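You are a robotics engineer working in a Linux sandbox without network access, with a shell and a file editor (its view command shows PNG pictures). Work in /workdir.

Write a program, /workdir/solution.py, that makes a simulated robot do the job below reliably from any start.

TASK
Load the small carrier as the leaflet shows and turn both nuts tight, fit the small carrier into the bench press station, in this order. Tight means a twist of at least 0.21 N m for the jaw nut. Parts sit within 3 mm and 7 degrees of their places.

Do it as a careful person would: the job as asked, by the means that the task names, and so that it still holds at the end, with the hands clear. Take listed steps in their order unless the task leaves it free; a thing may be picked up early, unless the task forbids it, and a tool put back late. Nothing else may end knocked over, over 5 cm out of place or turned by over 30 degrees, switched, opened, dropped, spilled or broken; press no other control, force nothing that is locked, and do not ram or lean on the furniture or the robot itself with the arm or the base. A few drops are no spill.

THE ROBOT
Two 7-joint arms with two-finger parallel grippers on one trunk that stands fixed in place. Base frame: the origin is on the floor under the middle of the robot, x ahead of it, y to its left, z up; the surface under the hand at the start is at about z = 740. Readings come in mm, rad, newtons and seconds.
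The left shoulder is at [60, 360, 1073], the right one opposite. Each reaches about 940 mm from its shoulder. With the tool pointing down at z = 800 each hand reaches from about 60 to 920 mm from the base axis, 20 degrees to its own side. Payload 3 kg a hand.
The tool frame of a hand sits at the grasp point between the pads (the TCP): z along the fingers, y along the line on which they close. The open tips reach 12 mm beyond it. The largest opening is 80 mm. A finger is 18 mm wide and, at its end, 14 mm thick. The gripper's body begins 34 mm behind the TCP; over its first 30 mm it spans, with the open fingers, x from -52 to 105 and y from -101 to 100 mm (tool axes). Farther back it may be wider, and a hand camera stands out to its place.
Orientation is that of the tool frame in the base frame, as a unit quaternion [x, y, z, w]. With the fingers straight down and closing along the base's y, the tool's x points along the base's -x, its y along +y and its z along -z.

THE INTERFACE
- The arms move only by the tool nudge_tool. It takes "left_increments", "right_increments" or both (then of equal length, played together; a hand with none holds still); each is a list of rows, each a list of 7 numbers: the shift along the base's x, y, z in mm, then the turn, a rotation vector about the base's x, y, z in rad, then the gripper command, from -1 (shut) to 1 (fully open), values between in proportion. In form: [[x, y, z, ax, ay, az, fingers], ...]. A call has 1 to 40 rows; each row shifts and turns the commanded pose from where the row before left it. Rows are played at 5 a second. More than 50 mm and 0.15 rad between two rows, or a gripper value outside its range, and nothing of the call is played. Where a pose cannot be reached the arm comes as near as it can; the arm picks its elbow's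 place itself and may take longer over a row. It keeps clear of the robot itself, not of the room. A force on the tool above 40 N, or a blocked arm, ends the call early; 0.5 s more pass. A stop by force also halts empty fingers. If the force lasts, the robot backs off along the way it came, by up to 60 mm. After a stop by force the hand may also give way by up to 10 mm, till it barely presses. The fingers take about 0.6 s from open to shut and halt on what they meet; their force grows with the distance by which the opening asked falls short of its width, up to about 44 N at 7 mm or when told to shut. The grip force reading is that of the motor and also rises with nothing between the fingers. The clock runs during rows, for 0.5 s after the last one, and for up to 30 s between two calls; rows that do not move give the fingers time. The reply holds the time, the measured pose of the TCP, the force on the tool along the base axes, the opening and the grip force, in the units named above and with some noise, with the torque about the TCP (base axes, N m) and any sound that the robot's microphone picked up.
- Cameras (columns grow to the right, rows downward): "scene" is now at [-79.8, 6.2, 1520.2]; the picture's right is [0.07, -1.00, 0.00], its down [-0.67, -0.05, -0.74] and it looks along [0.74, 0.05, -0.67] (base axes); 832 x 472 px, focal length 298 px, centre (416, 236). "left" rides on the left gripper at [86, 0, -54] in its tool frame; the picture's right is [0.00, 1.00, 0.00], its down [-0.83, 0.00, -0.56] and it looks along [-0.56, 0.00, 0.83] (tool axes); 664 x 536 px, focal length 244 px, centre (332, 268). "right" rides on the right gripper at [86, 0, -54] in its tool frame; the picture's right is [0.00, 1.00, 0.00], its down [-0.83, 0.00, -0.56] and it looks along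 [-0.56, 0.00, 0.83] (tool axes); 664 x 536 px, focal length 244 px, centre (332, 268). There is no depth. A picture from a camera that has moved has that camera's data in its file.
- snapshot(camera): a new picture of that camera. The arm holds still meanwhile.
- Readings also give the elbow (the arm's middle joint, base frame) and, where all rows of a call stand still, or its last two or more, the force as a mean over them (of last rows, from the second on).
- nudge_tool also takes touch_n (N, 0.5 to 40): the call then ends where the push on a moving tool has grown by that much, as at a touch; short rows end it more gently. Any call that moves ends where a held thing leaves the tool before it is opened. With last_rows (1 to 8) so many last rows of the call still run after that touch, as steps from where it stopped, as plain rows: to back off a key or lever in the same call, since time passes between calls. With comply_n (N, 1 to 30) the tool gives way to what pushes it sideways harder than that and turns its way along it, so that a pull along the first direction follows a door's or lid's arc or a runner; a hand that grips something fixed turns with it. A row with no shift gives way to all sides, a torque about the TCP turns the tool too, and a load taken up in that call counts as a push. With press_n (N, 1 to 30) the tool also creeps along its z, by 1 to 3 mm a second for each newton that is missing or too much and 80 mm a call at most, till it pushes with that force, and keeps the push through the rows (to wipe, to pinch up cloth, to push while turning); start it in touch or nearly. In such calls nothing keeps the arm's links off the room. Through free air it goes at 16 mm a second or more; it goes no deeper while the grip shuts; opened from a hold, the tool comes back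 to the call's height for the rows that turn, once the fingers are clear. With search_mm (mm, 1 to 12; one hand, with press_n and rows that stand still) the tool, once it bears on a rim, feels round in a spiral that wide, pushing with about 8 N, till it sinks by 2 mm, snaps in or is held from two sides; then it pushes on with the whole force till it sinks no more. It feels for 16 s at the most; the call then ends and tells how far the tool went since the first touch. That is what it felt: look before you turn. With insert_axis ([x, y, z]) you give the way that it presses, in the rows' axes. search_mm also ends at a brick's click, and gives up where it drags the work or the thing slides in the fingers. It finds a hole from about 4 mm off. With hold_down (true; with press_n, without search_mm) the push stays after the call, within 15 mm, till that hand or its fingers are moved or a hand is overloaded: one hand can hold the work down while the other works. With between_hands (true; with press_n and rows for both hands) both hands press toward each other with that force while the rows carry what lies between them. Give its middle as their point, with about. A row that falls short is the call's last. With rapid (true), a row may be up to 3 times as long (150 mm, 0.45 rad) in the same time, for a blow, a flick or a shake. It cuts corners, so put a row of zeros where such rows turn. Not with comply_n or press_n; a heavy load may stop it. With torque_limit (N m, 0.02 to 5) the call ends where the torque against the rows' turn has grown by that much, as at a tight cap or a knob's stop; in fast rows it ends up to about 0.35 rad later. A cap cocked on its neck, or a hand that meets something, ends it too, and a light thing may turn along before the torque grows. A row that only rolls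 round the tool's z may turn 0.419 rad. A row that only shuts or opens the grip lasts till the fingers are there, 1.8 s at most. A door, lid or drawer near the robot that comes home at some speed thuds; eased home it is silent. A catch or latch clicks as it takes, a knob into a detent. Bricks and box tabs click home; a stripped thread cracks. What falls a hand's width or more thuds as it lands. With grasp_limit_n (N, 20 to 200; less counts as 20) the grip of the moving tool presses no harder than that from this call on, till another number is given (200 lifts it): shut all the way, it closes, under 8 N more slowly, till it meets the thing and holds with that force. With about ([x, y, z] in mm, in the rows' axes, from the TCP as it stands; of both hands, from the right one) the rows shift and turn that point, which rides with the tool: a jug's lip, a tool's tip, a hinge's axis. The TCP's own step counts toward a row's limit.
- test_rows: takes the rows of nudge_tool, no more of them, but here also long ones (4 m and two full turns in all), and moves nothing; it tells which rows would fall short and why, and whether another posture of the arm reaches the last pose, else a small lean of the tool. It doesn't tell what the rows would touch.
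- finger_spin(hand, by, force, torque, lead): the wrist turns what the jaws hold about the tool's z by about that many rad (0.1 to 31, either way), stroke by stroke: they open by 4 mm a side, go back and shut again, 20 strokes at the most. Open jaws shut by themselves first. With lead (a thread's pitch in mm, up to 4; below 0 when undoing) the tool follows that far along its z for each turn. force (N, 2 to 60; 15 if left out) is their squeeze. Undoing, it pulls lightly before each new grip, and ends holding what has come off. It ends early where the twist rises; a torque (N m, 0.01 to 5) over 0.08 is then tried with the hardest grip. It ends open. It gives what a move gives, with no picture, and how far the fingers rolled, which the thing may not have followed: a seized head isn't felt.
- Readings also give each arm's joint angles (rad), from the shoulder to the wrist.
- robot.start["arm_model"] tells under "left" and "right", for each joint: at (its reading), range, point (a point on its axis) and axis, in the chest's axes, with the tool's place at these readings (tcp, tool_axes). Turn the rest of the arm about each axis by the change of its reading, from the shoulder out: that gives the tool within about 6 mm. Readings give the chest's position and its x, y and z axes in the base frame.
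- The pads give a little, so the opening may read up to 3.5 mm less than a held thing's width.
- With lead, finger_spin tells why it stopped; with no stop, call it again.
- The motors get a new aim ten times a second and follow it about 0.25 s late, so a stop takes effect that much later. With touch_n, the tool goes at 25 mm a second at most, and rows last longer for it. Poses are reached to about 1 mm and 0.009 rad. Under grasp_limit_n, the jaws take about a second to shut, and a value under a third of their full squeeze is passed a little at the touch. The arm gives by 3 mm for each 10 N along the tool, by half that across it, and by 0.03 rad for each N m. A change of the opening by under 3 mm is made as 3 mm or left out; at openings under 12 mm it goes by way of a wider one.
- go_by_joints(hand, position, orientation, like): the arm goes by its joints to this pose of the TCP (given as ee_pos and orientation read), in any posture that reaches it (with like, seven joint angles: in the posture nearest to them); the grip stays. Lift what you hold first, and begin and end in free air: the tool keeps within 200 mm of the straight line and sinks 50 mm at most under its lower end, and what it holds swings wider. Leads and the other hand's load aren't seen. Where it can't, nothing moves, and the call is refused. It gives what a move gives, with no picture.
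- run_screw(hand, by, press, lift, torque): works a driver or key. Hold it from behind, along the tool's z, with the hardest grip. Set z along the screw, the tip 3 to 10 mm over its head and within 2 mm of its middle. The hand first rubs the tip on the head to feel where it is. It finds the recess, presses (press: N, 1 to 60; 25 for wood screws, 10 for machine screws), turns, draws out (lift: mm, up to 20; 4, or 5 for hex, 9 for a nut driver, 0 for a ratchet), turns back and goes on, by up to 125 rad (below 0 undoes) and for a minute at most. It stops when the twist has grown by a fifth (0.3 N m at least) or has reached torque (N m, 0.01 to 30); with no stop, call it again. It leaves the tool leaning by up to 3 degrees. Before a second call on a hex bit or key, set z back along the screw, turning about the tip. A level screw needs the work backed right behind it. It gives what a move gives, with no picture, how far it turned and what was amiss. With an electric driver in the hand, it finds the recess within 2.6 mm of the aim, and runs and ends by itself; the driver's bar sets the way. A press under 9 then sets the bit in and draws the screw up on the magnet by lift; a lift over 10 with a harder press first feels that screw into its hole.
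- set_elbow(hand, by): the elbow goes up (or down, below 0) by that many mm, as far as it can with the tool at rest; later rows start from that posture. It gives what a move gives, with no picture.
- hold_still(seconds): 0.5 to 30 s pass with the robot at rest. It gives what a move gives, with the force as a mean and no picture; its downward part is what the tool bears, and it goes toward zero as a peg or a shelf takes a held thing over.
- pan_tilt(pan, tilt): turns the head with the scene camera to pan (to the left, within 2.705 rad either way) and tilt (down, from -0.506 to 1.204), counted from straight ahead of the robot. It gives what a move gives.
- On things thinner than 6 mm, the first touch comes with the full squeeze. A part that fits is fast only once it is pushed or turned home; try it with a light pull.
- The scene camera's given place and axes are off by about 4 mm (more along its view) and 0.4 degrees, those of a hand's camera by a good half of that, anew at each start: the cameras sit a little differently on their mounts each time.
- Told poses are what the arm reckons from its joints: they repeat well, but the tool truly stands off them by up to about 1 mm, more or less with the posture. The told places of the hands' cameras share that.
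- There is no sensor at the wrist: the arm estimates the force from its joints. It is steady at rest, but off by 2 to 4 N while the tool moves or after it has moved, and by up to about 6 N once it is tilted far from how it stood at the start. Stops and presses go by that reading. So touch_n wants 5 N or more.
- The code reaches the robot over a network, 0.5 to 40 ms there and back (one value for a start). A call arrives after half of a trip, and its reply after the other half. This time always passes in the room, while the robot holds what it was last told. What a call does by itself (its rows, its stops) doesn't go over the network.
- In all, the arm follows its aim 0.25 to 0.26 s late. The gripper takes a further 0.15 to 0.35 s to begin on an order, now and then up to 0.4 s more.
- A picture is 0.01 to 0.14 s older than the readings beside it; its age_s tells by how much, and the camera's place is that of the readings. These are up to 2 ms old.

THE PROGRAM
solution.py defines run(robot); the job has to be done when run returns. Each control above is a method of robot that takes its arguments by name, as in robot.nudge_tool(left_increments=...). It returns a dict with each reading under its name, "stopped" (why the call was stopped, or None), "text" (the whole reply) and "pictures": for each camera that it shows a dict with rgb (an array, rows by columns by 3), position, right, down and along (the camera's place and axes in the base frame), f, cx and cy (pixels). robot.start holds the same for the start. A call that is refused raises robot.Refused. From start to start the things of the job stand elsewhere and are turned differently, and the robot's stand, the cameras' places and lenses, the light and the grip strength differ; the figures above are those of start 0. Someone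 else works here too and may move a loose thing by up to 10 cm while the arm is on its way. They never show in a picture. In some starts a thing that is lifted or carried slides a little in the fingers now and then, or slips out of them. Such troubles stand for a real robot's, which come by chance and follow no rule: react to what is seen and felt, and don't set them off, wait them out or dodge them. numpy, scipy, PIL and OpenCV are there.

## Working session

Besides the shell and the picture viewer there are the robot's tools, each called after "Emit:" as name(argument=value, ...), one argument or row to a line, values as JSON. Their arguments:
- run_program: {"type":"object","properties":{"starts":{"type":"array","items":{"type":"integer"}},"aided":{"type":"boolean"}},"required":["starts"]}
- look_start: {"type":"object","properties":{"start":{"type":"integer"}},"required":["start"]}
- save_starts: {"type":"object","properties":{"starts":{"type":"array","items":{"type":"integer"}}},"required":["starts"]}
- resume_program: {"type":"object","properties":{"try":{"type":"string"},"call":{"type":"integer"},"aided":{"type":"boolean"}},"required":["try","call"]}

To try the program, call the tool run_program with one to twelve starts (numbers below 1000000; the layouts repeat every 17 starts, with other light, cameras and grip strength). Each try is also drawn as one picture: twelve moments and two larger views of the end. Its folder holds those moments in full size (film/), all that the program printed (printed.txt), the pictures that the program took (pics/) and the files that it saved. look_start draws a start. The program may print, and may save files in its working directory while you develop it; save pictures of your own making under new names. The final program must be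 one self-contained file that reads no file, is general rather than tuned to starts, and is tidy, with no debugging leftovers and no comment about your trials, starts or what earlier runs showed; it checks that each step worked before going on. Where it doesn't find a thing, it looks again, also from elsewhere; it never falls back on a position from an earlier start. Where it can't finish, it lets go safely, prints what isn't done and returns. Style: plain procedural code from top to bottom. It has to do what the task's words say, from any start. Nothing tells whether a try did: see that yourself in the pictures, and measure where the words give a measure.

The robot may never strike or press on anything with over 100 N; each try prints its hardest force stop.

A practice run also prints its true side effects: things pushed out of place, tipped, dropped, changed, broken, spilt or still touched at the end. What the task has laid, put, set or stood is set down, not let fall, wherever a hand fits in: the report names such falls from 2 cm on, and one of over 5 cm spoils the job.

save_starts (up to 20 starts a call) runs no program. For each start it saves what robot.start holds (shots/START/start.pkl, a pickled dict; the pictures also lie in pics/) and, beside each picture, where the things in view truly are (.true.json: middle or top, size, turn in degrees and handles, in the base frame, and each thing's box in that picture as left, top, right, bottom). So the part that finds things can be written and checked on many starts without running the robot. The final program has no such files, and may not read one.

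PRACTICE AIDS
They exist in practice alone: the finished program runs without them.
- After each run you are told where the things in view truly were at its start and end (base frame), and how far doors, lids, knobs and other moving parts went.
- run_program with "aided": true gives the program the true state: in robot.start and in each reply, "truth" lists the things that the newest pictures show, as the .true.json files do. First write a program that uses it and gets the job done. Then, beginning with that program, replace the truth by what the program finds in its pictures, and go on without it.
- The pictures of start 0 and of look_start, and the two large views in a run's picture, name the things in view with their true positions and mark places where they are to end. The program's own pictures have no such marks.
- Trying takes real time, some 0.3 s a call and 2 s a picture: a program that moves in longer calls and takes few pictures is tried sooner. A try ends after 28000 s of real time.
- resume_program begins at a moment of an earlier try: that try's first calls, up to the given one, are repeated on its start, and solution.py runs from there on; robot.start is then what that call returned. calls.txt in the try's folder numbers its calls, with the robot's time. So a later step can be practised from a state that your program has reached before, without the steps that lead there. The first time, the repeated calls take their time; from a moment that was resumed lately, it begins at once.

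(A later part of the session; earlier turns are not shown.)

```bash
cd /workdir && ./mk.sh final && wc -l solution.py && awk 'length>120{print FILENAME": "FNR": "length}' solution.py; python3 -m pyflakes solution.py 2>&1 | head; cat mk.sh; sed -n 1,420p solution.py
```

```text
1585 solution.py
1585 solution.py
python3.13: No module named pyflakes
#!/bin/sh
cd /workdir
if [ "$1" = final ]; then cat src/a_shapes.py src/b_vision.py src/c_motion.py src/d_task.py > solution.py
else cat src/a_shapes.py src/b_vision.py src/c_motion.py src/d_task.py src/z_debug.py $1 > solution.py; fi
python -m py_compile solution.py && wc -l solution.py
"""Loads the small carrier, tightens its nuts and fits it into the bench press.

Things are found by matching edge models of them to the pictures of the hand cameras.
Lengths are in mm, angles in degrees, and a pose is a 4 x 4 matrix in the base frame.
"""
import contextlib
import functools
import itertools

import cv2
import numpy as np
from scipy.ndimage import gaussian_filter1d, maximum_filter, maximum_filter1d
from scipy.spatial import ConvexHull
from scipy.spatial.transform import Rotation

TABLE = 740.0
SHOULDER = {"left": np.array([60.0, 360.0, 1073.0]), "right": np.array([60.0, -360.0, 1073.0])}
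SIDE = {"left": 1, "right": -1}


# ---------------------------------------------------------------- poses

def shift(x=0.0, y=0.0, z=0.0):
    pose = np.eye(4)
    pose[:3, 3] = x, y, z
    return pose


def turn(x=0.0, y=0.0, z=0.0):
    pose = np.eye(4)
    pose[:3, :3] = Rotation.from_rotvec([x, y, z], degrees=True).as_matrix()
    return pose


def upright(x, y, z, yaw=0.0):
    return shift(x, y, z) @ turn(z=yaw)


def moved(pose, points):
    return np.asarray(points, float) @ pose[:3, :3].T + pose[:3, 3]


def yaw_of(pose):
    return np.degrees(np.arctan2(pose[1, 0] - pose[0, 1], pose[0, 0] + pose[1, 1]))


def tilt_of(pose):
    return np.degrees(np.arccos(np.clip(pose[2, 2], -1, 1)))


def wrapped(angle, period=360.0):
    return (angle + period / 2) % period - period / 2


def apart(one, other):
    return np.linalg.norm(one[:2, 3] - other[:2, 3])


def alike(one, other, distance, angle):
    between = Rotation.from_matrix(one[:3, :3].T @ other[:3, :3])
    return apart(one, other) < distance and np.degrees(between.magnitude()) < angle


inverse = np.linalg.inv
DOWN = turn(y=180)
LENS = shift(85.7, 0, -54.6) @ turn(y=-34.2) @ turn(z=90)


# ---------------------------------------------------------------- shapes
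# A shape has edges (a point and a direction in each row), rods (x, y, radius, bottom, top),
# whose outline depends on where they are seen from, and convex solids, as planes and as corners.

def shape_of(edges=(), rods=(), solids=(), corners=()):
    return {"edges": np.reshape(edges, (-1, 6)), "rods": list(rods), "solids": list(solids), "corners": list(corners)}


def joined(*shapes):
    return shape_of(np.vstack([shape["edges"] for shape in shapes]),
                    *[[item for shape in shapes for item in shape[key]] for key in ("rods", "solids", "corners")])


def placed(shape, pose):
    edges = np.hstack([moved(pose, shape["edges"][:, :3]), shape["edges"][:, 3:] @ pose[:3, :3].T])
    rods = [(*moved(pose, (x, y, 0))[:2], r, z0 + pose[2, 3], z1 + pose[2, 3])
            for x, y, r, z0, z1 in shape["rods"]]
    return shape_of(edges, rods, [solid @ inverse(pose) for solid in shape["solids"]],
                    [moved(pose, corners) for corners in shape["corners"]])


def line(start, end, gap):
    start, way = np.array(start, float), np.subtract(end, start)
    length = np.linalg.norm(way)
    count = max(2, int(length / gap))
    along = (np.arange(count)[:, None] + 0.5) / count
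    return np.hstack([start + along * way, np.tile(way / length, (count, 1))])


def path(corners, gap):
    return shape_of(np.vstack([line(a, b, gap) for a, b in zip(corners, corners[1:])]))


def ring(x, y, z, radius):
    angles = np.linspace(0, 2 * np.pi, int(10 + 2 * radius), endpoint=False)
    cos, sin = np.cos(angles), np.sin(angles)
    return shape_of(np.stack([x + radius * cos, y + radius * sin, z + 0 * cos, -sin, cos, 0 * cos], 1))


def frame(x, y, z, half_x, half_y, gap, corner=1.0):
    sides = []
    for s in (1, -1):
        sides.append(line((x - half_x + corner, y + s * half_y, z), (x + half_x - corner, y + s * half_y, z), gap))
        sides.append(line((x + s * half_x, y - half_y + corner, z), (x + s * half_x, y + half_y - corner, z), gap))
    return shape_of(np.vstack(sides))


def hull(points):
    planes = np.unique(ConvexHull(points).equations.round(5), axis=0)
    return shape_of(solids=[planes], corners=[np.array(points, float)])


def box(x, y, half_x, half_y, bottom, top):
    return hull([(x + a * half_x, y + b * half_y, z) for a in (1, -1) for b in (1, -1) for z in (bottom, top)])


def slab(x, y, half_x, half_y, bottom, top, gap, corner=1.0):
    return joined(frame(x, y, top, half_x, half_y, gap, corner), frame(x, y, bottom, half_x, half_y, gap, corner),
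                  box(x, y, half_x, half_y, bottom, top))


def rod(x, y, radius, bottom, top):
    ends = np.vstack([ring(x, y, z, radius)["edges"][:, :3] for z in (bottom, top)])
    return joined(shape_of(rods=[(x, y, radius, bottom + 1, top - 1)]), hull(ends))


def cylinder(radius, bottom, top, chamfer):
    rims = joined(ring(0, 0, bottom + chamfer, radius), ring(0, 0, top - chamfer, radius),
                  ring(0, 0, top, radius - chamfer))
    return joined(rims, shape_of(rods=[(0, 0, radius, bottom + chamfer, top - chamfer)]), hull(rims["edges"][:, :3]))


def both_sides(build):
    return joined(build(1), build(-1))


PLATE_OUTLINE = [(-25, 0), (25, 0), (25, 34), (13, 46), (-13, 46), (-25, 34), (-25, 0)]
RAIL_OUTLINE = [(45, 82), (-39, 82), (-70, 94), (-70, 110), (45, 110)]

SHAPES = {
    "carrier": joined(
        slab(0, 0, 54, 80, 0, 12, 6, corner=5),
        both_sides(lambda s: joined(ring(0, 32 * s, 12, 6.4), rod(0, 66 * s, 3.7, 12, 97),
                                    frame(43.5 * s, 0, 19, 2.55, 25.2, 5), frame(43.5 * s, 0, 19, 8, 32, 6),
                                    box(43.5 * s, 0, 8, 32, 12, 19))),
        frame(-64, 0, 30, 10, 16, 6), box(-64, 0, 10, 16, 0, 30),
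        box(-110, 0, 36, 14, 9, 37), box(-149.5, 0, 3.5, 20, 2, 43)),
    "press": joined(
        path([(-73, -100, 30), (-73, 100, 30)], 7), path([(-73, -100, 24), (-73, 100, 24)], 7),
        path([(56, -75, 30), (56, 75, 30)], 7), box(17, 0, 90, 110, 0, 30),
        both_sides(lambda s: joined(path([(x, y * s, 42) for x, y in RAIL_OUTLINE], 6),
                                    path([(x, y * s, 30) for x, y in RAIL_OUTLINE[:3]], 6),
                                    hull([(x, y * s, z) for x, y in RAIL_OUTLINE for z in (30, 42)])))),
    "head board": joined(slab(0, 0, 130, 125, 0, 14, 12, corner=10),
                         box(-105, 52.5, 7, 30, 13, 14.2), box(-45, 0, 4, 76, 13, 14.2)),
    "jaw board": joined(slab(0, 0, 95, 95, 0, 18, 10, corner=10),
                        box(-65, 0, 7, 73, 17, 18.2), both_sides(lambda s: box(-5.5, 40 * s, 3, 3, 17, 24))),
    "dowel": cylinder(6, 0, 26.4, 1),
    "pad": joined(slab(0, 0, 26, 48, 0, 8, 4, corner=4), both_sides(lambda s: ring(0, 32 * s, 8, 6.4))),
    "side plate": joined(
        both_sides(lambda s: joined(path([(2.7 * s, y, z) for y, z in PLATE_OUTLINE], 3),
                                    path([(-2, 25 * s, 34), (2, 25 * s, 34)], 1),
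                                    path([(-2, 13 * s, 46), (2, 13 * s, 46)], 1),
                                    path([(-2, 25 * s, 0), (2, 25 * s, 0)], 1))),
        hull([(x, y, z) for x in (2.7, -2.7) for y, z in PLATE_OUTLINE])),
    "head": joined(
        slab(0, 0, 38.8, 48, 1, 36.6, 5, corner=6), slab(0, 0, 23, 35.8, 36.6, 54, 4, corner=6),
        both_sides(lambda s: ring(0, 18 * s, 53.7, 6))),
    "jaw": joined(slab(0, 0, 18, 80, 0, 10, 5, corner=4),
                  both_sides(lambda s: joined(ring(0, 18 * s, 10, 7.9), ring(0, 66 * s, 10, 4.5)))),
    "nut": joined(cylinder(15, 5.6, 14.6, 0.05), ring(0, 0, 14.6, 4.3), rod(0, 0, 8, 0, 5.6), ring(0, 0, 0, 8)),
    "guide": joined(cylinder(5.8, 0, 40, 0.6), ring(0, 0, 40, 3.4)),
    "drift": joined(cylinder(7.7, 13, 33, 0.7), rod(0, 0, 2.9, 0, 13)),
}


def finger_solids(opening):
    """The two fingers, in the tool frame."""
    inner = opening / 2
    outline = [(8, -4), (14, -4), (28, -19), (28, -40), (14, -40)]
    return both_sides(lambda s: joined(box(0, s * (inner + 7), 9.5, 7, -5.5, 11),
                                       hull([(x, s * (inner + y), z) for x in (10, -10) for y, z in outline])))


def box_points(x, y, z, gap):
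    """Points on the faces of a box that spans the given ranges."""
    steps = [np.linspace(start, end, int(abs(end - start) / gap) + 2) for start, end in (x, y, z)]
    grid = np.stack(np.meshgrid(*steps), -1).reshape(-1, 3)
    return grid[((grid == grid.min(0)) | (grid == grid.max(0))).any(1)]


@functools.cache
def hand_points(opening):
    """Points on the hand, its camera and the wrist, in the tool frame."""
    fingers = [box_points((-half, half), (s * (opening / 2 + inner), s * (opening / 2 + outer)), z, 2.5)
               for half, inner, outer, z in ((9, 0, 15, (-4, 12)), (10, 8, 22, (-12, -4)), (11, 10, 29, (-34, -12)))
               for s in (1, -1)]
    rest = [box_points(x, (-half, half), z, 4)
            for x, half, z in (((-22, 22), 104, (-42, -33)), ((-32, 32), 104, (-108, -42)),
                               ((-50, -32), 18, (-80, -42)), ((32, 104), 17, (-85, -57)), ((70, 90), 17, (-57, -47)),
                               ((-55, 55), 55, (-150, -108)), ((-70, 70), 70, (-270, -150)))]
    return np.vstack(fingers + rest)


@functools.cache
def forearm_points():
    """Points round the forearm's end, which bulges out along the wrist's axis (y) and runs back along -z."""
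    rim = ring(0, 0, 0, 70)["edges"][::2, :2]
    side = [(x, y, z) for x, z in rim for y in range(0, 126, 5)]
    end = [(x * share, 150 - 25 * share ** 2, z * share) for x, z in rim for share in np.arange(0.1, 1, 0.08)]
    return np.vstack([side, end, box_points((-50, 50), (60, 130), (-150, 0), 5)])


def pad_edges(opening):
    """The edges of the black pads that the hand's camera sees, in the tool frame."""
    runs = [((8.7, 1, 9.7), (8.7, 8, 9.7)), ((8.7, 9.45, 9.4), (8.7, 9.6, -3.1)),
            ((6.7, 9.25, -4.6), (-7.3, 9.25, -4.6)),
            ((-9.3, 3, -5), (-9.3, 8, -5)), ((-9.3, 0.4, 0.9), (-9.3, 0.4, -3.6))]
    return joined(*[path([(x, s * (opening / 2 + y), z) for x, y, z in run], 0.8) for run in runs for s in (1, -1)])


# ---------------------------------------------------------------- matching shapes to pictures
# A view has the picture, the camera's pose and lens, and the solids that may hide a thing.

HAND_ROW = 446
DIRECTIONS = 8


def pixels(view, points):
    """Where points given in the camera's axes lie in the picture."""
    return view["centre"] + view["f"] * points[..., :2] / np.maximum(points[..., 2:], 1.0)


def in_picture(view, spots):
    height, width = view["rgb"].shape[:2]
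    return ((spots[..., 0] > 3) & (spots[..., 0] < width - 3)
            & (spots[..., 1] > 3) & (spots[..., 1] < min(HAND_ROW, height - 3)))


def unhidden(points, eye, solids):
    planes, firsts = np.vstack(solids), np.cumsum([0] + [len(solid) for solid in solids[:-1]])
    room = -0.35 - planes[:, 3] - points @ planes[:, :3].T
    rate = (eye - points) @ planes[:, :3].T
    rate[abs(rate) < 1e-9] = 1e-9
    enters = np.maximum.reduceat(np.where(rate < 0, room / rate, 0), firsts, axis=1)
    leaves = np.minimum.reduceat(np.where(rate > 0, room / rate, 1), firsts, axis=1)
    return (np.maximum(enters, 0) >= np.minimum(leaves, 1)).all(1)


def seen_edges(view, shape, pose):
    """The edge points that nothing hides: in the shape's axes, in the camera's, and their normals in the picture."""
    eye = moved(inverse(pose), view["camera"][:3, 3])
    edges = [shape["edges"]]
    for x, y, radius, bottom, top in shape["rods"]:
        bearing = np.arctan2(eye[1] - y, eye[0] - x)
        graze = np.arccos(min(1.0, radius / max(np.hypot(eye[0] - x, eye[1] - y), 1e-6)))
        for angle in (bearing + graze, bearing - graze):
            at = (x + radius * np.cos(angle), y + radius * np.sin(angle))
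            edges.append(line((*at, bottom), (*at, top), max(2.0, (top - bottom) / 12)))
    edges = np.vstack(edges)
    for solids in (shape["solids"], [planes @ pose for planes in view["solids"]]):
        if solids:
            edges = edges[unhidden(edges[:, :3], eye, solids)]
    relative = inverse(view["camera"]) @ pose
    points = moved(relative, edges[:, :3])
    along = pixels(view, points + 0.1 * edges[:, 3:] @ relative[:3, :3].T) - pixels(view, points)
    normals = np.stack([along[:, 1], -along[:, 0]], 1) / (np.linalg.norm(along, axis=1, keepdims=True) + 1e-12)
    ahead = points[:, 2] > 15
    return edges[ahead, :3], points[ahead], normals[ahead]


def edge_offsets(view, spots, normals, reach):
    """For each spot: how far along its normal the likeliest edge lies, and how clear that edge is (0 to 1)."""
    steps = np.arange(-reach - 2, reach + 2.01, 0.5)
    across = np.stack([-normals[:, 1], normals[:, 0]], 1)
    strips = []
    for aside in (-1.2, 0, 1.2):
        grid = (spots[:, None] + steps[:, None] * normals[:, None] + aside * across[:, None] - 0.5).astype(np.float32)
        strips.append(cv2.remap(view["rgb"], grid[..., 0], grid[..., 1], cv2.INTER_CUBIC,
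                                borderMode=cv2.BORDER_REPLICATE))
    profile = np.mean(strips, 0)
    slope = 2 * np.linalg.norm(gaussian_filter1d(profile, 1.0, axis=1, order=1), axis=2)
    askew = np.linalg.norm(strips[2] - strips[0], axis=2) / 2.4
    clear = np.clip((slope - askew) / (5 + 0.05 * profile.mean(2)) - 0.25, 0, 1)
    peak = (slope >= np.roll(slope, 1, 1)) & (slope > np.roll(slope, -1, 1)) & (abs(steps) <= reach)
    merit = peak * clear * slope ** 0.3 * np.exp(-(steps / reach) ** 2)
    rows, best = np.arange(len(spots)), np.clip(merit.argmax(1), 1, len(steps) - 2)
    before, top, after = slope[rows, best - 1], slope[rows, best], slope[rows, best + 1]
    fine = np.clip(0.5 * (before - after) / np.minimum(before - 2 * top + after, -1e-6), -1, 1)
    return steps[best] + 0.5 * fine, clear[rows, best] * peak[rows, best]


def matches(view, shape, pose, reach):
    """A row for each visible edge point: how six small changes of the pose move it, its offset and its clearness."""
    local, points, normals = seen_edges(view, shape, pose)
    spots = pixels(view, points)
    keep = in_picture(view, spots)
    if keep.sum() < max(12, 0.25 * len(keep)):
        return np.zeros((0, 8))
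    local, points, normals, spots = local[keep], points[keep], normals[keep], spots[keep]
    pull = np.hstack([normals, -(normals * points[:, :2]).sum(1, keepdims=True) / points[:, 2:]])
    pull = pull * view["f"] / points[:, 2:] @ (inverse(view["camera"]) @ pose)[:3, :3]
    return np.column_stack([pull, np.radians(np.cross(local, pull)), *edge_offsets(view, spots, normals, reach)])


def fit(views, shape, pose, spread, reaches=(4, 3, 2, 2, 2)):
    """Refines a pose that is known to within spread (three shifts and three turns in its own axes).

    Returns the pose and the share of the shape's visible edges that the pictures bear out.
    """
    start, change, share = pose, np.zeros(6), 0.0
    stiffness = 1 / np.square(np.array(spread, float))
    for reach in reaches:
        rows = np.vstack([matches(view, shape, pose, reach) for view in views])
        if not len(rows):
            return start, 0.0
        slopes, offsets, clear = rows[:, :6], rows[:, 6], rows[:, 7]
        weights = 2 * clear / (1 + (offsets / (0.4 * reach)) ** 2) ** 2
        change += np.linalg.solve(slopes.T @ (slopes * weights[:, None]) + np.diag(stiffness),
                                  slopes.T @ (weights * offsets) - stiffness * change)
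        pose = start @ shift(*change[:3]) @ turn(*change[3:])
        share = np.mean(np.minimum(2 * clear, 1) * np.clip(1.6 - abs(offsets), 0, 1))
    return pose, share


def edge_maps(view):
    """For each direction, a picture of how clear an edge of that direction is near each pixel."""
    if "maps" not in view:
        smooth = cv2.GaussianBlur(view["rgb"], (0, 0), 0.7)
        right, down = cv2.Sobel(smooth, -1, 1, 0) / 8, cv2.Sobel(smooth, -1, 0, 1) / 8
        slopes = [np.linalg.norm(right * np.cos(a) + down * np.sin(a), axis=2)
                  for a in np.linspace(0, np.pi, DIRECTIONS, endpoint=False)]
        maps = []
        for k, slope in enumerate(slopes):
            clear = np.maximum(slope - 1.3 * slopes[k - DIRECTIONS // 2] - 1, 0)
            clear = (clear / (clear + 2 + 0.03 * smooth.mean(2))).astype(np.float32)
            maps.append(cv2.GaussianBlur(cv2.dilate(clear, np.ones((3, 3), np.uint8)), (0, 0), 1.0))
        view["maps"] = np.array(maps)
    return view["maps"]


def merits(view, shape, pose, shifts):
    """How well the shape matches the picture at each of the given shifts of a pose (base axes)."""
    _, points, normals = seen_edges(view, shape, pose)
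    if len(points) < 12:
        return np.zeros(len(shifts))
    some = np.unique(np.linspace(0, len(points) - 1, 90).astype(int))
    ways = np.round(np.arctan2(normals[some, 1], normals[some, 0]) / np.pi * DIRECTIONS).astype(int) % DIRECTIONS
    spots = pixels(view, points[some] + (shifts @ view["camera"][:3, :3])[:, None])
    inside = in_picture(view, spots)
    spots = (spots * inside[..., None]).astype(int)
    return np.where(inside, edge_maps(view)[ways, spots[..., 1], spots[..., 0]], 0.1).sum(1) / (len(some) + 8)


def pixel_size(views, pose):
    return min(np.linalg.norm(pose[:3, 3] - view["camera"][:3, 3]) / view["f"] for view in views)


def grid_of(axes, half_widths, gap):
    steps = [np.linspace(-half, half, 1 + 2 * int(half / gap + 0.9)) for half in half_widths]
    return np.stack(np.meshgrid(*steps), -1).reshape(-1, len(steps)) @ np.array(axes, float)


def likeliest(trials, count):
    """The poses of the best trials (merit, pose), no more than two of them at one place."""
    poses = []
    for _, pose in sorted(trials, key=lambda trial: -trial[0]):
        if len(poses) < count and sum(np.linalg.norm(pose[:3, 3] - other[:3, 3]) < 8 for other in poses) < 2:
            poses.append(pose)
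    return poses


def search(views, shape, poses, axes, half_widths, spread):
    """Tries each pose, shifted along the axes, and refines the likeliest. Returns the best pose and its share."""
    trials = []
    for pose in poses:
        shifts = grid_of(axes, half_widths, 2.4 * pixel_size(views, pose))
        merit = sum(merits(view, shape, pose, shifts) for view in views)
        trials += [(merit[k], shift(*shifts[k]) @ pose) for k in {merit.argmax(), len(shifts) // 2}]
    best = max(likeliest(trials, 10), key=lambda start: fit(views, shape, start, spread)[1])
    nudges = [np.multiply(axis, by * pixel_size(views, best)) for axis in axes for by in (-5, -2.5, 2.5, 5)]
    return max((fit(views, shape, shift(*nudge) @ best, spread) for nudge in [np.zeros(3)] + nudges),
               key=lambda found: found[1])


def tiles(radius):
    """The middles of tiles that cover a square, and half a tile's width."""
    count = int(np.ceil(radius / 25))
    middles = (2 * np.arange(count) + 1 - count) * radius / count
    return [shift(x, y) for x in middles for y in middles], radius / count


def search_level(view, shape, guess, radius, yaws):
    """Searches the level of guess, within radius of it and at the given turns from it."""
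    middles, half = tiles(radius)
    poses = [middle @ guess @ turn(z=yaw) for middle in middles for yaw in yaws]
    height = 0.002 * np.linalg.norm(guess[:3, 3] - view["camera"][:3, 3])
    return search([view], shape, poses, np.eye(3)[:2], (half, half), (4, 4, height, 0.1, 0.1, 4))


def lens_pose(view, tool, opening):
    """Where a hand's camera truly sits on its tool, from how it sees the two pads."""
    pads = pad_edges(opening)
    view = dict(view, camera=tool @ LENS, solids=[])
    across, downward, along = view["camera"][:3, :3].T
    poses = [shift(*along * depth) @ tool for depth in range(-12, 13, 2)]
    pose, share = search([view], pads, poses, [across, downward], (8, 8), (2, 2, 2, 0.15, 0.15, 0.15))
    pose, share = fit([view], pads, pose, (2, 2, 2, 0.15, 0.15, 0.15))
    return inverse(pose) @ view["camera"], share


# ---------------------------------------------------------------- arms
```

```bash
cd /workdir && sed -n 420,900p solution.py
```

```text
# ---------------------------------------------------------------- arms

UPPER_ARM, FOREARM, WRIST_OFFSET, HAND_LENGTH = 327.0, 393.0, 88.0, 207.0
ELBOW_CRANK = np.arctan(82.5 / 384)
PLAIN_POSTURE = [0, -0.3, 0, 2.58, 0, 0.85, 0]
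TRAVEL_HEIGHT = 900.0
WIDER, LOOSE = 17.0, 10.0   # how far beyond a part's width the fingers open, to look at it and to let it go

rig = {}    # the robot, its last readings, the openings asked of its hands and the poses of their cameras


def reading(hand, name):
    return rig["readings"][f"{hand}_{name}"]


def tool_pose(hand):
    pose = shift(*reading(hand, "ee_pos"))
    pose[:3, :3] = Rotation.from_quat(reading(hand, "orientation")).as_matrix()
    return pose


def bearing(hand, pose):
    x, y, _ = pose[:3, 3] - SHOULDER[hand]
    return np.degrees(np.arctan2(y, x))


def middle_yaw(hand, pose):
    """The tool's yaw at which the wrist is in the middle of its range."""
    return bearing(hand, pose) - 45 * SIDE[hand]


def coordinates(hand, pose):
    """A tool pose as place, lean and yaw, with the yaw counted within the wrist's range."""
    yaw, middle = yaw_of(pose @ DOWN), middle_yaw(hand, pose)
    lean = Rotation.from_matrix((pose @ DOWN @ turn(z=-yaw))[:3, :3]).as_rotvec(degrees=True)
    return np.array([*pose[:3, 3], *lean[:2], middle + wrapped(yaw - middle)])


def pose_from(x, y, z, lean_x, lean_y, yaw):
    return shift(x, y, z) @ turn(lean_x, lean_y) @ turn(z=yaw) @ DOWN


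def spare_reach(hand, pose):
    """How much farther the arm could stretch with the tool at this pose."""
    to_shoulder = SHOULDER[hand] - moved(pose, (0, 0, -HAND_LENGTH))
    along = to_shoulder @ pose[:3, 2]
    across = np.linalg.norm(to_shoulder - along * pose[:3, 2])
    return UPPER_ARM + FOREARM - 1 - np.hypot(across - WRIST_OFFSET, along)


def within_reach(hand, pose):
    """The pose, leaned toward the shoulder as far as is needed and raised so that no finger dips."""
    outward = turn(z=bearing(hand, pose))
    for lean in np.arange(0, 30, 0.5):
        leaned = outward @ turn(y=-lean) @ outward.T @ pose
        leaned[:3, 3] = pose[:3, 3] + (0, 0, 0.7 * lean)
        if spare_reach(hand, leaned) > 3:
            break
    return leaned


def forearm_pose(hand, pose):
    """Where the forearm ends for a tool pose, with the elbow up and y toward the other arm."""
    flange = moved(pose, (0, 0, -HAND_LENGTH))
    wrist = flange
    for _ in range(3):
        span = wrist - SHOULDER[hand]
        length = np.linalg.norm(span)
        cosine = (length ** 2 + FOREARM ** 2 - UPPER_ARM ** 2) / (2 * length * FOREARM)
        dip = np.arccos(np.clip(cosine, -1, 1)) + ELBOW_CRANK
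        level = np.cross((0, 0, 1), span)
        along = Rotation.from_rotvec(dip * level / np.linalg.norm(level)).apply(span / length)
        axis = np.cross(along, pose[:3, 2])
        axis /= np.linalg.norm(axis)
        wrist = flange - WRIST_OFFSET * np.cross(pose[:3, 2], axis)
    forearm = shift(*wrist)
    forearm[:3, :3] = np.stack([np.cross(-SIDE[hand] * axis, along), -SIDE[hand] * axis, along], 1)
    return forearm


def play(hand, steps, **options):
    """Plays rows of shifts and turns. Returns whether they ran to their end."""
    rows = [[*map(float, step), rig["opening"][hand] / 40 - 1] for step in steps]
    for first in range(0, len(rows), 40):
        rig["readings"] = rig["robot"].nudge_tool(**{f"{hand}_increments": rows[first:first + 40]}, **options)
        if rig["readings"]["stopped"]:
            return False
    return True


def way_between(start, end):
    """The shift and the turn from one pose to another, as in a row."""
    return np.array([*(end - start)[:3, 3], *Rotation.from_matrix(end[:3, :3] @ start[:3, :3].T).as_rotvec()])


def move(hand, *poses, step=45.0, swing=8.0, **options):
    """Takes the tool through poses, by at most step mm and swing degrees a row."""
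    last, steps = tool_pose(hand), []
    for pose in poses:
        start = coordinates(hand, last)
        way = coordinates(hand, pose) - start
        count = int(max(np.linalg.norm(way[:3]) / step, (np.linalg.norm(way[3:5]) + abs(way[5])) / swing)) + 1
        for k in range(1, count + 1):
            now = pose_from(*(start + way * k / count))
            steps.append(way_between(last, now))
            last = now
    return play(hand, steps, **options)


def move_together(start, end, count, **options):
    """Moves both shut hands as one in that many rows, so that a pose which rides with them goes from start to end."""
    rows = [[*map(float, way_between(start, end) / count), -1]] * count
    about = (start - tool_pose("right"))[:3, 3].tolist()
    rig["readings"] = rig["robot"].nudge_tool(left_increments=rows, right_increments=rows, about=about, **options)


def rise(hand, by, step=10.0):
    return move(hand, within_reach(hand, shift(z=by) @ tool_pose(hand)), step=step)


def sink_to(hand, pose, heights=(5, 2.5, 0)):
    """Comes down to a pose in short stages, each of which makes up for what the one before it missed."""
    for height in heights:
        move(hand, shift(z=height) @ pose, step=5)


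def travel(hand, pose, opening=None):
    """Goes to a pose by way of a height that clears everything on the bench."""
    if opening is not None:
        rig["opening"][hand] = opening
    here = tool_pose(hand)
    if alike(here, pose, 15, 15):
        return move(hand, pose, step=20)
    over = [within_reach(hand, shift(z=TRAVEL_HEIGHT - end[2, 3]) @ end) for end in (here, pose)]
    return move(hand, *[top for top, end in zip(over, (here, pose)) if end[2, 3] < TRAVEL_HEIGHT], pose, step=35)


def twisted(hand):
    """How far the upper arm has drifted round its own axis, in rad."""
    return abs(reading(hand, "joint angles")[2])


def park(hand):
    """Takes an empty hand aside, and there brings its arm back to a plain posture. Returns whether it is aside."""
    aside = pose_from(480, 360 * SIDE[hand], 1000, 0, 0, 0)
    for _ in range(3):
        if apart(tool_pose(hand), aside) > 10:
            travel(hand, aside, 80)
    if (twisted(hand) > 0.3 or apart(tool_pose(hand), aside) > 10) and tool_pose(hand)[2, 3] > TRAVEL_HEIGHT - 5:
        with contextlib.suppress(rig["robot"].Refused):
            rig["readings"] = rig["robot"].go_by_joints(
                hand=hand, position=aside[:3, 3].tolist(), orientation=[0, 1, 0, 0], like=PLAIN_POSTURE)
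    return apart(tool_pose(hand), aside) < 100


def make_way_for(hand):
    """Takes the other hand aside; this one goes aside first if it blocks that one's way."""
    other = "left" if hand == "right" else "right"
    if not park(other):
        park(hand)
        if not park(other):
            raise RuntimeError(f"the {other} hand does not get out of the way")
    if twisted(hand) > 0.7:
        park(hand)


def grip(hand, opening, **options):
    rig["opening"][hand] = opening
    play(hand, np.zeros((2, 6)), **options)


def holding(hand, width):
    return rig["opening"][hand] == 0 and abs(reading(hand, "grip_width") - width + 0.6) < 3


def let_go(hand):
    """Opens the fingers, after setting down whatever is still between them."""
    width = reading(hand, "grip_width")
    if rig["opening"][hand] == 0 and width > 2:
        move(hand, shift(z=TABLE + 12 - tool_pose(hand)[2, 3]) @ tool_pose(hand), step=2, touch_n=6)
        grip(hand, min(80, width + LOOSE))
    rise(hand, 35)


def pause(seconds=0.5):
    rig["readings"] = rig["robot"].hold_still(seconds=seconds)


def look(hand):
    """A view from a hand's camera. The first one with open fingers also calibrates it."""
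    pause()
    picture = rig["robot"].snapshot(camera=hand)["pictures"][hand]
    opening = reading(hand, "grip_width")
    told = Rotation.from_matrix(np.stack([picture[axis] for axis in ("right", "down", "along")], 1))
    tool = shift(*reading(hand, "ee_pos"))
    tool[:3, :3] = told.as_matrix() @ LENS[:3, :3].T
    view = {"rgb": np.asarray(picture["rgb"], np.float32), "f": picture["f"], "tool": tool,
            "centre": np.array([picture["cx"], picture["cy"]]),
            "solids": placed(finger_solids(opening), tool)["solids"]}
    if hand not in rig["lens"] and opening > 75:
        lens, share = lens_pose(view, tool, opening)
        if share > 0.8:
            rig["lens"][hand] = lens
    view["camera"] = tool @ rig["lens"].get(hand, LENS)
    return view


def behind(view, *things):
    """The view, with things (shape, pose) added to what may hide something."""
    return dict(view, solids=view["solids"] + [solid for thing in things for solid in placed(*thing)["solids"]])


# ---------------------------------------------------------------- keeping clear
# A relief is a map of the heights of what stands on the bench, one cell for each square mm.

RELIEF_CORNER, RELIEF_SIZE = np.array([300, -600]), (900, 1600)
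HEADROOM = 12.0
STEEPEST = 54.0


def relief_of(things):
    relief = np.full(RELIEF_SIZE, TABLE, np.float32)
    solids = [corners for thing in things for corners in placed(*thing)["corners"]]
    for corners in sorted(solids, key=lambda corners: corners[:, 2].max()):
        cells = np.round(corners[:, :2] - RELIEF_CORNER).astype(np.int32)
        cv2.fillConvexPoly(relief, cv2.convexHull(cells[:, ::-1].copy()), corners[:, 2].max())
    return relief


def ground(relief, points):
    cells = np.clip(points[..., :2] - RELIEF_CORNER + 0.5, 0, np.subtract(RELIEF_SIZE, 1)).astype(int)
    return relief[cells[..., 0], cells[..., 1]]


def overlap(relief, pose, points):
    """How far points that ride on a pose must rise to be clear of the relief."""
    points = moved(pose, points)
    return (ground(relief, points) - points[:, 2]).max()


def arm_overlap(hand, relief, pose, points):
    """How far the tool must rise for both the points that ride on it and the forearm to be clear."""
    return max(overlap(relief, pose, points), overlap(relief, forearm_pose(hand, pose), forearm_points()))


def comfortable(hand, pose, slack=0.0):
    """Whether the arm reaches a pose with its wrist neither at the end of its turn nor stretched straight."""
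    wound = abs(coordinates(hand, pose)[5] - middle_yaw(hand, pose))
    outward = pose[:3, 2] @ turn(z=bearing(hand, pose))[:3, 0]
    lean = tilt_of(pose @ DOWN)
    return (lean < STEEPEST and spare_reach(hand, pose) > 3 + slack and wound + lean / 2 < 162 - slack
            and -0.4 + slack / 150 < outward < 0.64 - slack / 150)


def usable(hand, pose, opening, relief, slack=0.0):
    return comfortable(hand, pose, slack) and arm_overlap(hand, relief, pose, hand_points(opening)) < 0.5


def low_route(hand, stops, points, relief):
    """Coordinates of waypoints along the stops, each as low as keeps the points clear."""
    places = [coordinates(hand, stop) for stop in stops]
    route = [places[0]]
    for start, end in zip(places, places[1:]):
        count = int(max(np.linalg.norm((end - start)[:2]) / 22, np.linalg.norm((end - start)[3:]) / 8)) + 1
        route += list(np.linspace(start, end, 5 * count + 1)[1:])
    clear = [place[2] + arm_overlap(hand, relief, pose_from(*place), points) + HEADROOM for place in route]
    route, clear = np.array(route[::5]), maximum_filter1d(clear, 17, mode="nearest")[::5]
    clear[[0, -1]] = np.maximum(clear, route[:, 2])[[0, -1]]
    route[:, 2] = np.minimum(np.maximum.accumulate(clear), np.maximum.accumulate(clear[::-1])[::-1])
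    return route


# ---------------------------------------------------------------- the job's things
# A part is gripped across its own x, with the camera on the side of its y.
# body: half x, half y, bottom and top of what the fingers close on; grip: the TCP over the part's bottom;
# entry: how far over its seat it first meets the stack; rest: how far over it the hand lets go;
# fallen: the turns at which it comes to rest when it doesn't stand.

LYING, FLAT, UPSIDE_DOWN = turn(x=90), turn(z=-90) @ turn(y=90), turn(x=180)
TUMBLED = [LYING, turn(x=102), UPSIDE_DOWN]
PARTS = {
    "dowel": dict(body=(6, 6, 0, 26.4), grip=(0, 0, 23), entry=9, rest=0, fallen=[LYING]),
    "pad": dict(body=(26, 48, 0, 8), grip=(0, 5, 13.8), entry=17, rest=5.5, fallen=[]),
    "side plate": dict(body=(2.7, 25, 0, 34), grip=(0, 0, 41), entry=16, rest=0, fallen=[FLAT] + TUMBLED),
    "head": dict(body=(23, 35.8, 37, 54), grip=(0, 0, 50), entry=29, rest=0, fallen=[]),
    "jaw": dict(body=(18, 80, 0, 10), grip=(0, 0, 13.6), entry=24, rest=0, fallen=[]),
    "nut": dict(body=(15, 15, 5.6, 14.6), grip=(0, 0, 13.5), entry=7, rest=0, fallen=TUMBLED + [turn(x=38)]),
    "guide": dict(body=(5.8, 5.8, 0, 40), grip=(0, 0, 38), entry=24, rest=0, fallen=[LYING]),
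    "drift": dict(body=(7.7, 7.7, 13, 33), grip=(0, 0, 27), entry=13, rest=0, fallen=TUMBLED),
}
ROUND = ("dowel", "nut", "guide", "drift")
REVERSIBLE = ("dowel", "guide")
BOARDS = {"left": "head board", "right": "jaw board"}

# The leaflet's order: name, kind, hand, place on that hand's board, seat in the carrier (x, y, z, yaw).
STACK = [
    ("left dowel", "dowel", "left", (-105, 30, 4), (0, 32, 3, 20)),
    ("right dowel", "dowel", "left", (-105, 75, 4), (0, -32, 3, 160)),
    ("nylon pad", "pad", "left", (60, -62, 14), (0, 0, 12, 0)),
    ("far side plate", "side plate", "left", (-45, -50, 4), (43.5, 0, 3, 0)),
    ("near side plate", "side plate", "left", (-45, 50, 4), (-43.5, 0, 3, 0)),
    ("finned head", "head", "left", (60, 62, 14), (0, 0, 20, 0)),
    ("clamp jaw", "jaw", "right", (62, 0, 18), (0, 0, 74, 180)),
    ("left nut", "nut", "right", (-5.5, -40, 18), (0, 66, 91, 180)),
    ("right nut", "nut", "right", (-5.5, 40, 18), (0, -66, 91, 180)),
]
TOOLS = [
    ("left guide", "guide", "right", (-65, 66, 4), (0, 18, 60, 180)),
    ("right guide", "guide", "right", (-65, 22, 4), (0, -18, 60, 180)),
    ("left drift", "drift", "right", (-65, -22, 5), (0, 18, 87, 180)),
    ("right drift", "drift", "right", (-65, -66, 5), (0, -18, 87, 180)),
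]
NUTS = ["left nut", "right nut"]
JAW_AT_NUTS = 31.0      # the x on its board at which the jaw comes close to the nuts
JAW_TOP = 84.0          # in the carrier
NUT_RUN = 7.5           # from where a nut rests on its stud's tip down to the jaw
PITCH = 1.25
TWIST = 0.22            # N m

# In the press's axes: its bed, the carrier's places along x, and the room that its column and head take.
BED, BED_EDGE = 30.0, -73.5
WORK_PLACE, BEFORE_BED, NOSE_ON_BED = -320.0, -162.0, -105.0
TOWER = box(50, 0, 90, 110, BED, 600)

# Poses of the tool: on a part, on a part that is to be tipped up, and on the carrier, which tips about CAP.
ACROSS = turn(z=-90) @ DOWN
TIPPING = shift(z=16) @ ACROSS @ turn(y=52)
BY_BLOCK = shift(-66, 0, 25) @ DOWN
BY_BAR = shift(-107, 0, 24.5) @ turn(y=-20) @ DOWN
BY_CAP = shift(-151, 0, 28) @ turn(y=-30) @ DOWN
BY_JAW = {hand: shift(0, 69 * s, 81) @ turn(x=-35 * s) @ turn(z=-90 * s) @ DOWN for hand, s in SIDE.items()}
CAP = shift(-153, 0, 2)

bench = {}      # the poses of the press, the boards and the carrier
waiting = {}    # the parts on the boards: kind, board and place on it
loaded = {}     # the parts in the carrier: kind and seat
held = {}       # the part in the fingers: kind, width and pose in the tool frame


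def stack(without=None):
    """The shape of the carrier with what has been loaded."""
    return joined(SHAPES["carrier"],
                  *[placed(SHAPES[kind], seat) for name, (kind, seat) in loaded.items() if name != without])


def things():
    """What stands on the bench, as shapes with their poses."""
    return ([(stack(), bench["carrier"]), (TOWER, bench["press"])]
            + [(SHAPES[name], bench[name]) for name in ("press", *BOARDS.values())]
            + [(SHAPES[kind], bench[board] @ place) for kind, board, place in waiting.values()])


def width_of(kind):
    return 2 * PARTS[kind]["body"][0]


def corners_of(kind):
    return np.vstack(SHAPES[kind]["corners"])


def outline_of(kind):
    return np.vstack([SHAPES[kind]["edges"][:, :3], corners_of(kind)])


def length_of(kind):
    return corners_of(kind)[:, 2].max()


def middle_of(kind, pose):
    return shift(*moved(pose, (0, 0, length_of(kind) / 2)))


def usual_grasp(kind):
    return shift(*PARTS[kind]["grip"]) @ ACROSS


def equals(kind, pose):
    """The pose, and the others in which a part looks the same."""
    ends = [pose] + ([pose @ shift(z=length_of(kind)) @ UPSIDE_DOWN] if kind in REVERSIBLE else [])
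    spins = sorted(range(-150, 181, 30), key=abs) if kind in ROUND else (0, 180)
    return [end @ turn(z=spin) for end in ends for spin in spins]


def resting(kind, stance):
    """A part's pose when it rests at that turn with its middle over the origin."""
    x, y, _ = middle_of(kind, stance)[:3, 3]
    return shift(-x, -y, -moved(stance, corners_of(kind))[:, 2].min()) @ stance


# ---------------------------------------------------------------- finding things

def overviews(hand, guess):
    """Views from above of the surroundings of a pose, each from another place."""
    for aside_x, aside_y in ((0, 0), (-70, 80), (-70, -80), (-130, 0)):
        x, y = min(guess[0, 3] - 30, 690) + aside_x, guess[1, 3] + aside_y
        travel(hand, within_reach(hand, pose_from(x, y, 975, 0, 14, 0)), 80)
        yield look(hand)


def find(hand, name):
    """Finds the press, a board or the carrier, standing level within 150 mm of where it is thought to be."""
    shape, least = (stack(), 0.55) if name == "carrier" else (SHAPES[name], 0.85 if name == "jaw board" else 0.75)
    for view in overviews(hand, bench[name]):
        pose, share = search_level(view, shape, bench[name], 150, range(-44, 45, 4))
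        if share > least:
            bench[name] = upright(*pose[:2, 3], TABLE, yaw_of(pose))
            return
    raise RuntimeError(f"the {name} was not found")


def survey():
    for hand, name, x, y in (("right", "jaw board", 720, -180), ("left", "head board", 720, 360),
                             ("left", "press", 940, 90), ("left", "carrier", 720, 90)):
        if hand == "left":
            make_way_for(hand)
        bench[name] = upright(x, y, TABLE)
        find(hand, name)
    for name, kind, hand, place, seat in STACK + TOOLS:
        waiting[name] = (kind, BOARDS[hand], upright(*place, seat[3]))


def follow_carrier(view, without=None):
    """Brings the carrier's pose up to date from a close view. Returns whether it was seen."""
    for radius, yaws, least in ((6, (-2, 0, 2), 0.5), (120, range(-30, 31, 3), 0.6)):
        pose, share = search_level(view, stack(without), bench["carrier"], radius, yaws)
        if share > least:
            bench["carrier"] = upright(*pose[:2, 3], TABLE, yaw_of(pose))
            return True
    return False


def over_carrier(hand, place, opening):
    """Takes the open hand to a place given in the carrier's axes, and makes sure that the carrier is there."""
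    for _ in range(5):
        before = bench["carrier"]
        travel(hand, within_reach(hand, before @ place), opening)
        if not follow_carrier(look(hand)):
            find(hand, "carrier")
        elif apart(before @ place, bench["carrier"] @ place) < 4:
            move(hand, within_reach(hand, shift(z=-4) @ bench["carrier"] @ place), step=5)
            return
    raise RuntimeError("the carrier can't be seen clearly")


def over_part(hand, kind, pose):
    """Takes the open hand over a standing part. Returns its pose as seen from there, or None if it isn't seen."""
    for _ in range(4):
        travel(hand, within_reach(hand, shift(z=32) @ pose @ usual_grasp(kind)), width_of(kind) + WIDER)
        seen, share = search_level(behind(look(hand), *things()), SHAPES[kind], pose, 14,
                                   [0] if kind in ROUND else range(-9, 10, 3))
        if share < 0.6:
            return None
        seen = upright(*seen[:2, 3], pose[2, 3], yaw_of(pose if kind in ROUND else seen))
        if apart(seen, pose) < 5:
            return seen
        pose = seen
    return None


def twins(kind):
    """The middles of the other parts of a kind."""
    return ([middle_of(kind, bench[board] @ place) for other, board, place in waiting.values() if other == kind]
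            + [middle_of(kind, bench["carrier"] @ seat) for other, seat in loaded.values() if other == kind])


def sightings(views, kind, centre, radius, relief, count):
    """For each way in which a part can rest, the poses within radius of a place at which that is likeliest."""
    middles, half = tiles(radius)
    poses = []
    for stance in [np.eye(4)] + PARTS[kind]["fallen"]:
        on_end = abs(stance[2, 2]) > 0.99
        if on_end and kind in ROUND:
            yaws = [0]
        else:
            yaws = range(0, 180, 6) if on_end or kind in REVERSIBLE else range(0, 360, 10)
        together, alone = [], []
        for middle in middles:
            place = middle @ upright(*centre[:2, 3], TABLE)
            shifts = grid_of(np.eye(3)[:2], (half, half), 2 * pixel_size(views, place))
            shifts[:, 2] = ground(relief, moved(place, shifts)) - TABLE
            free = np.all([np.linalg.norm((moved(place, shifts) - twin[:3, 3])[:, :2], axis=1) > 9
```

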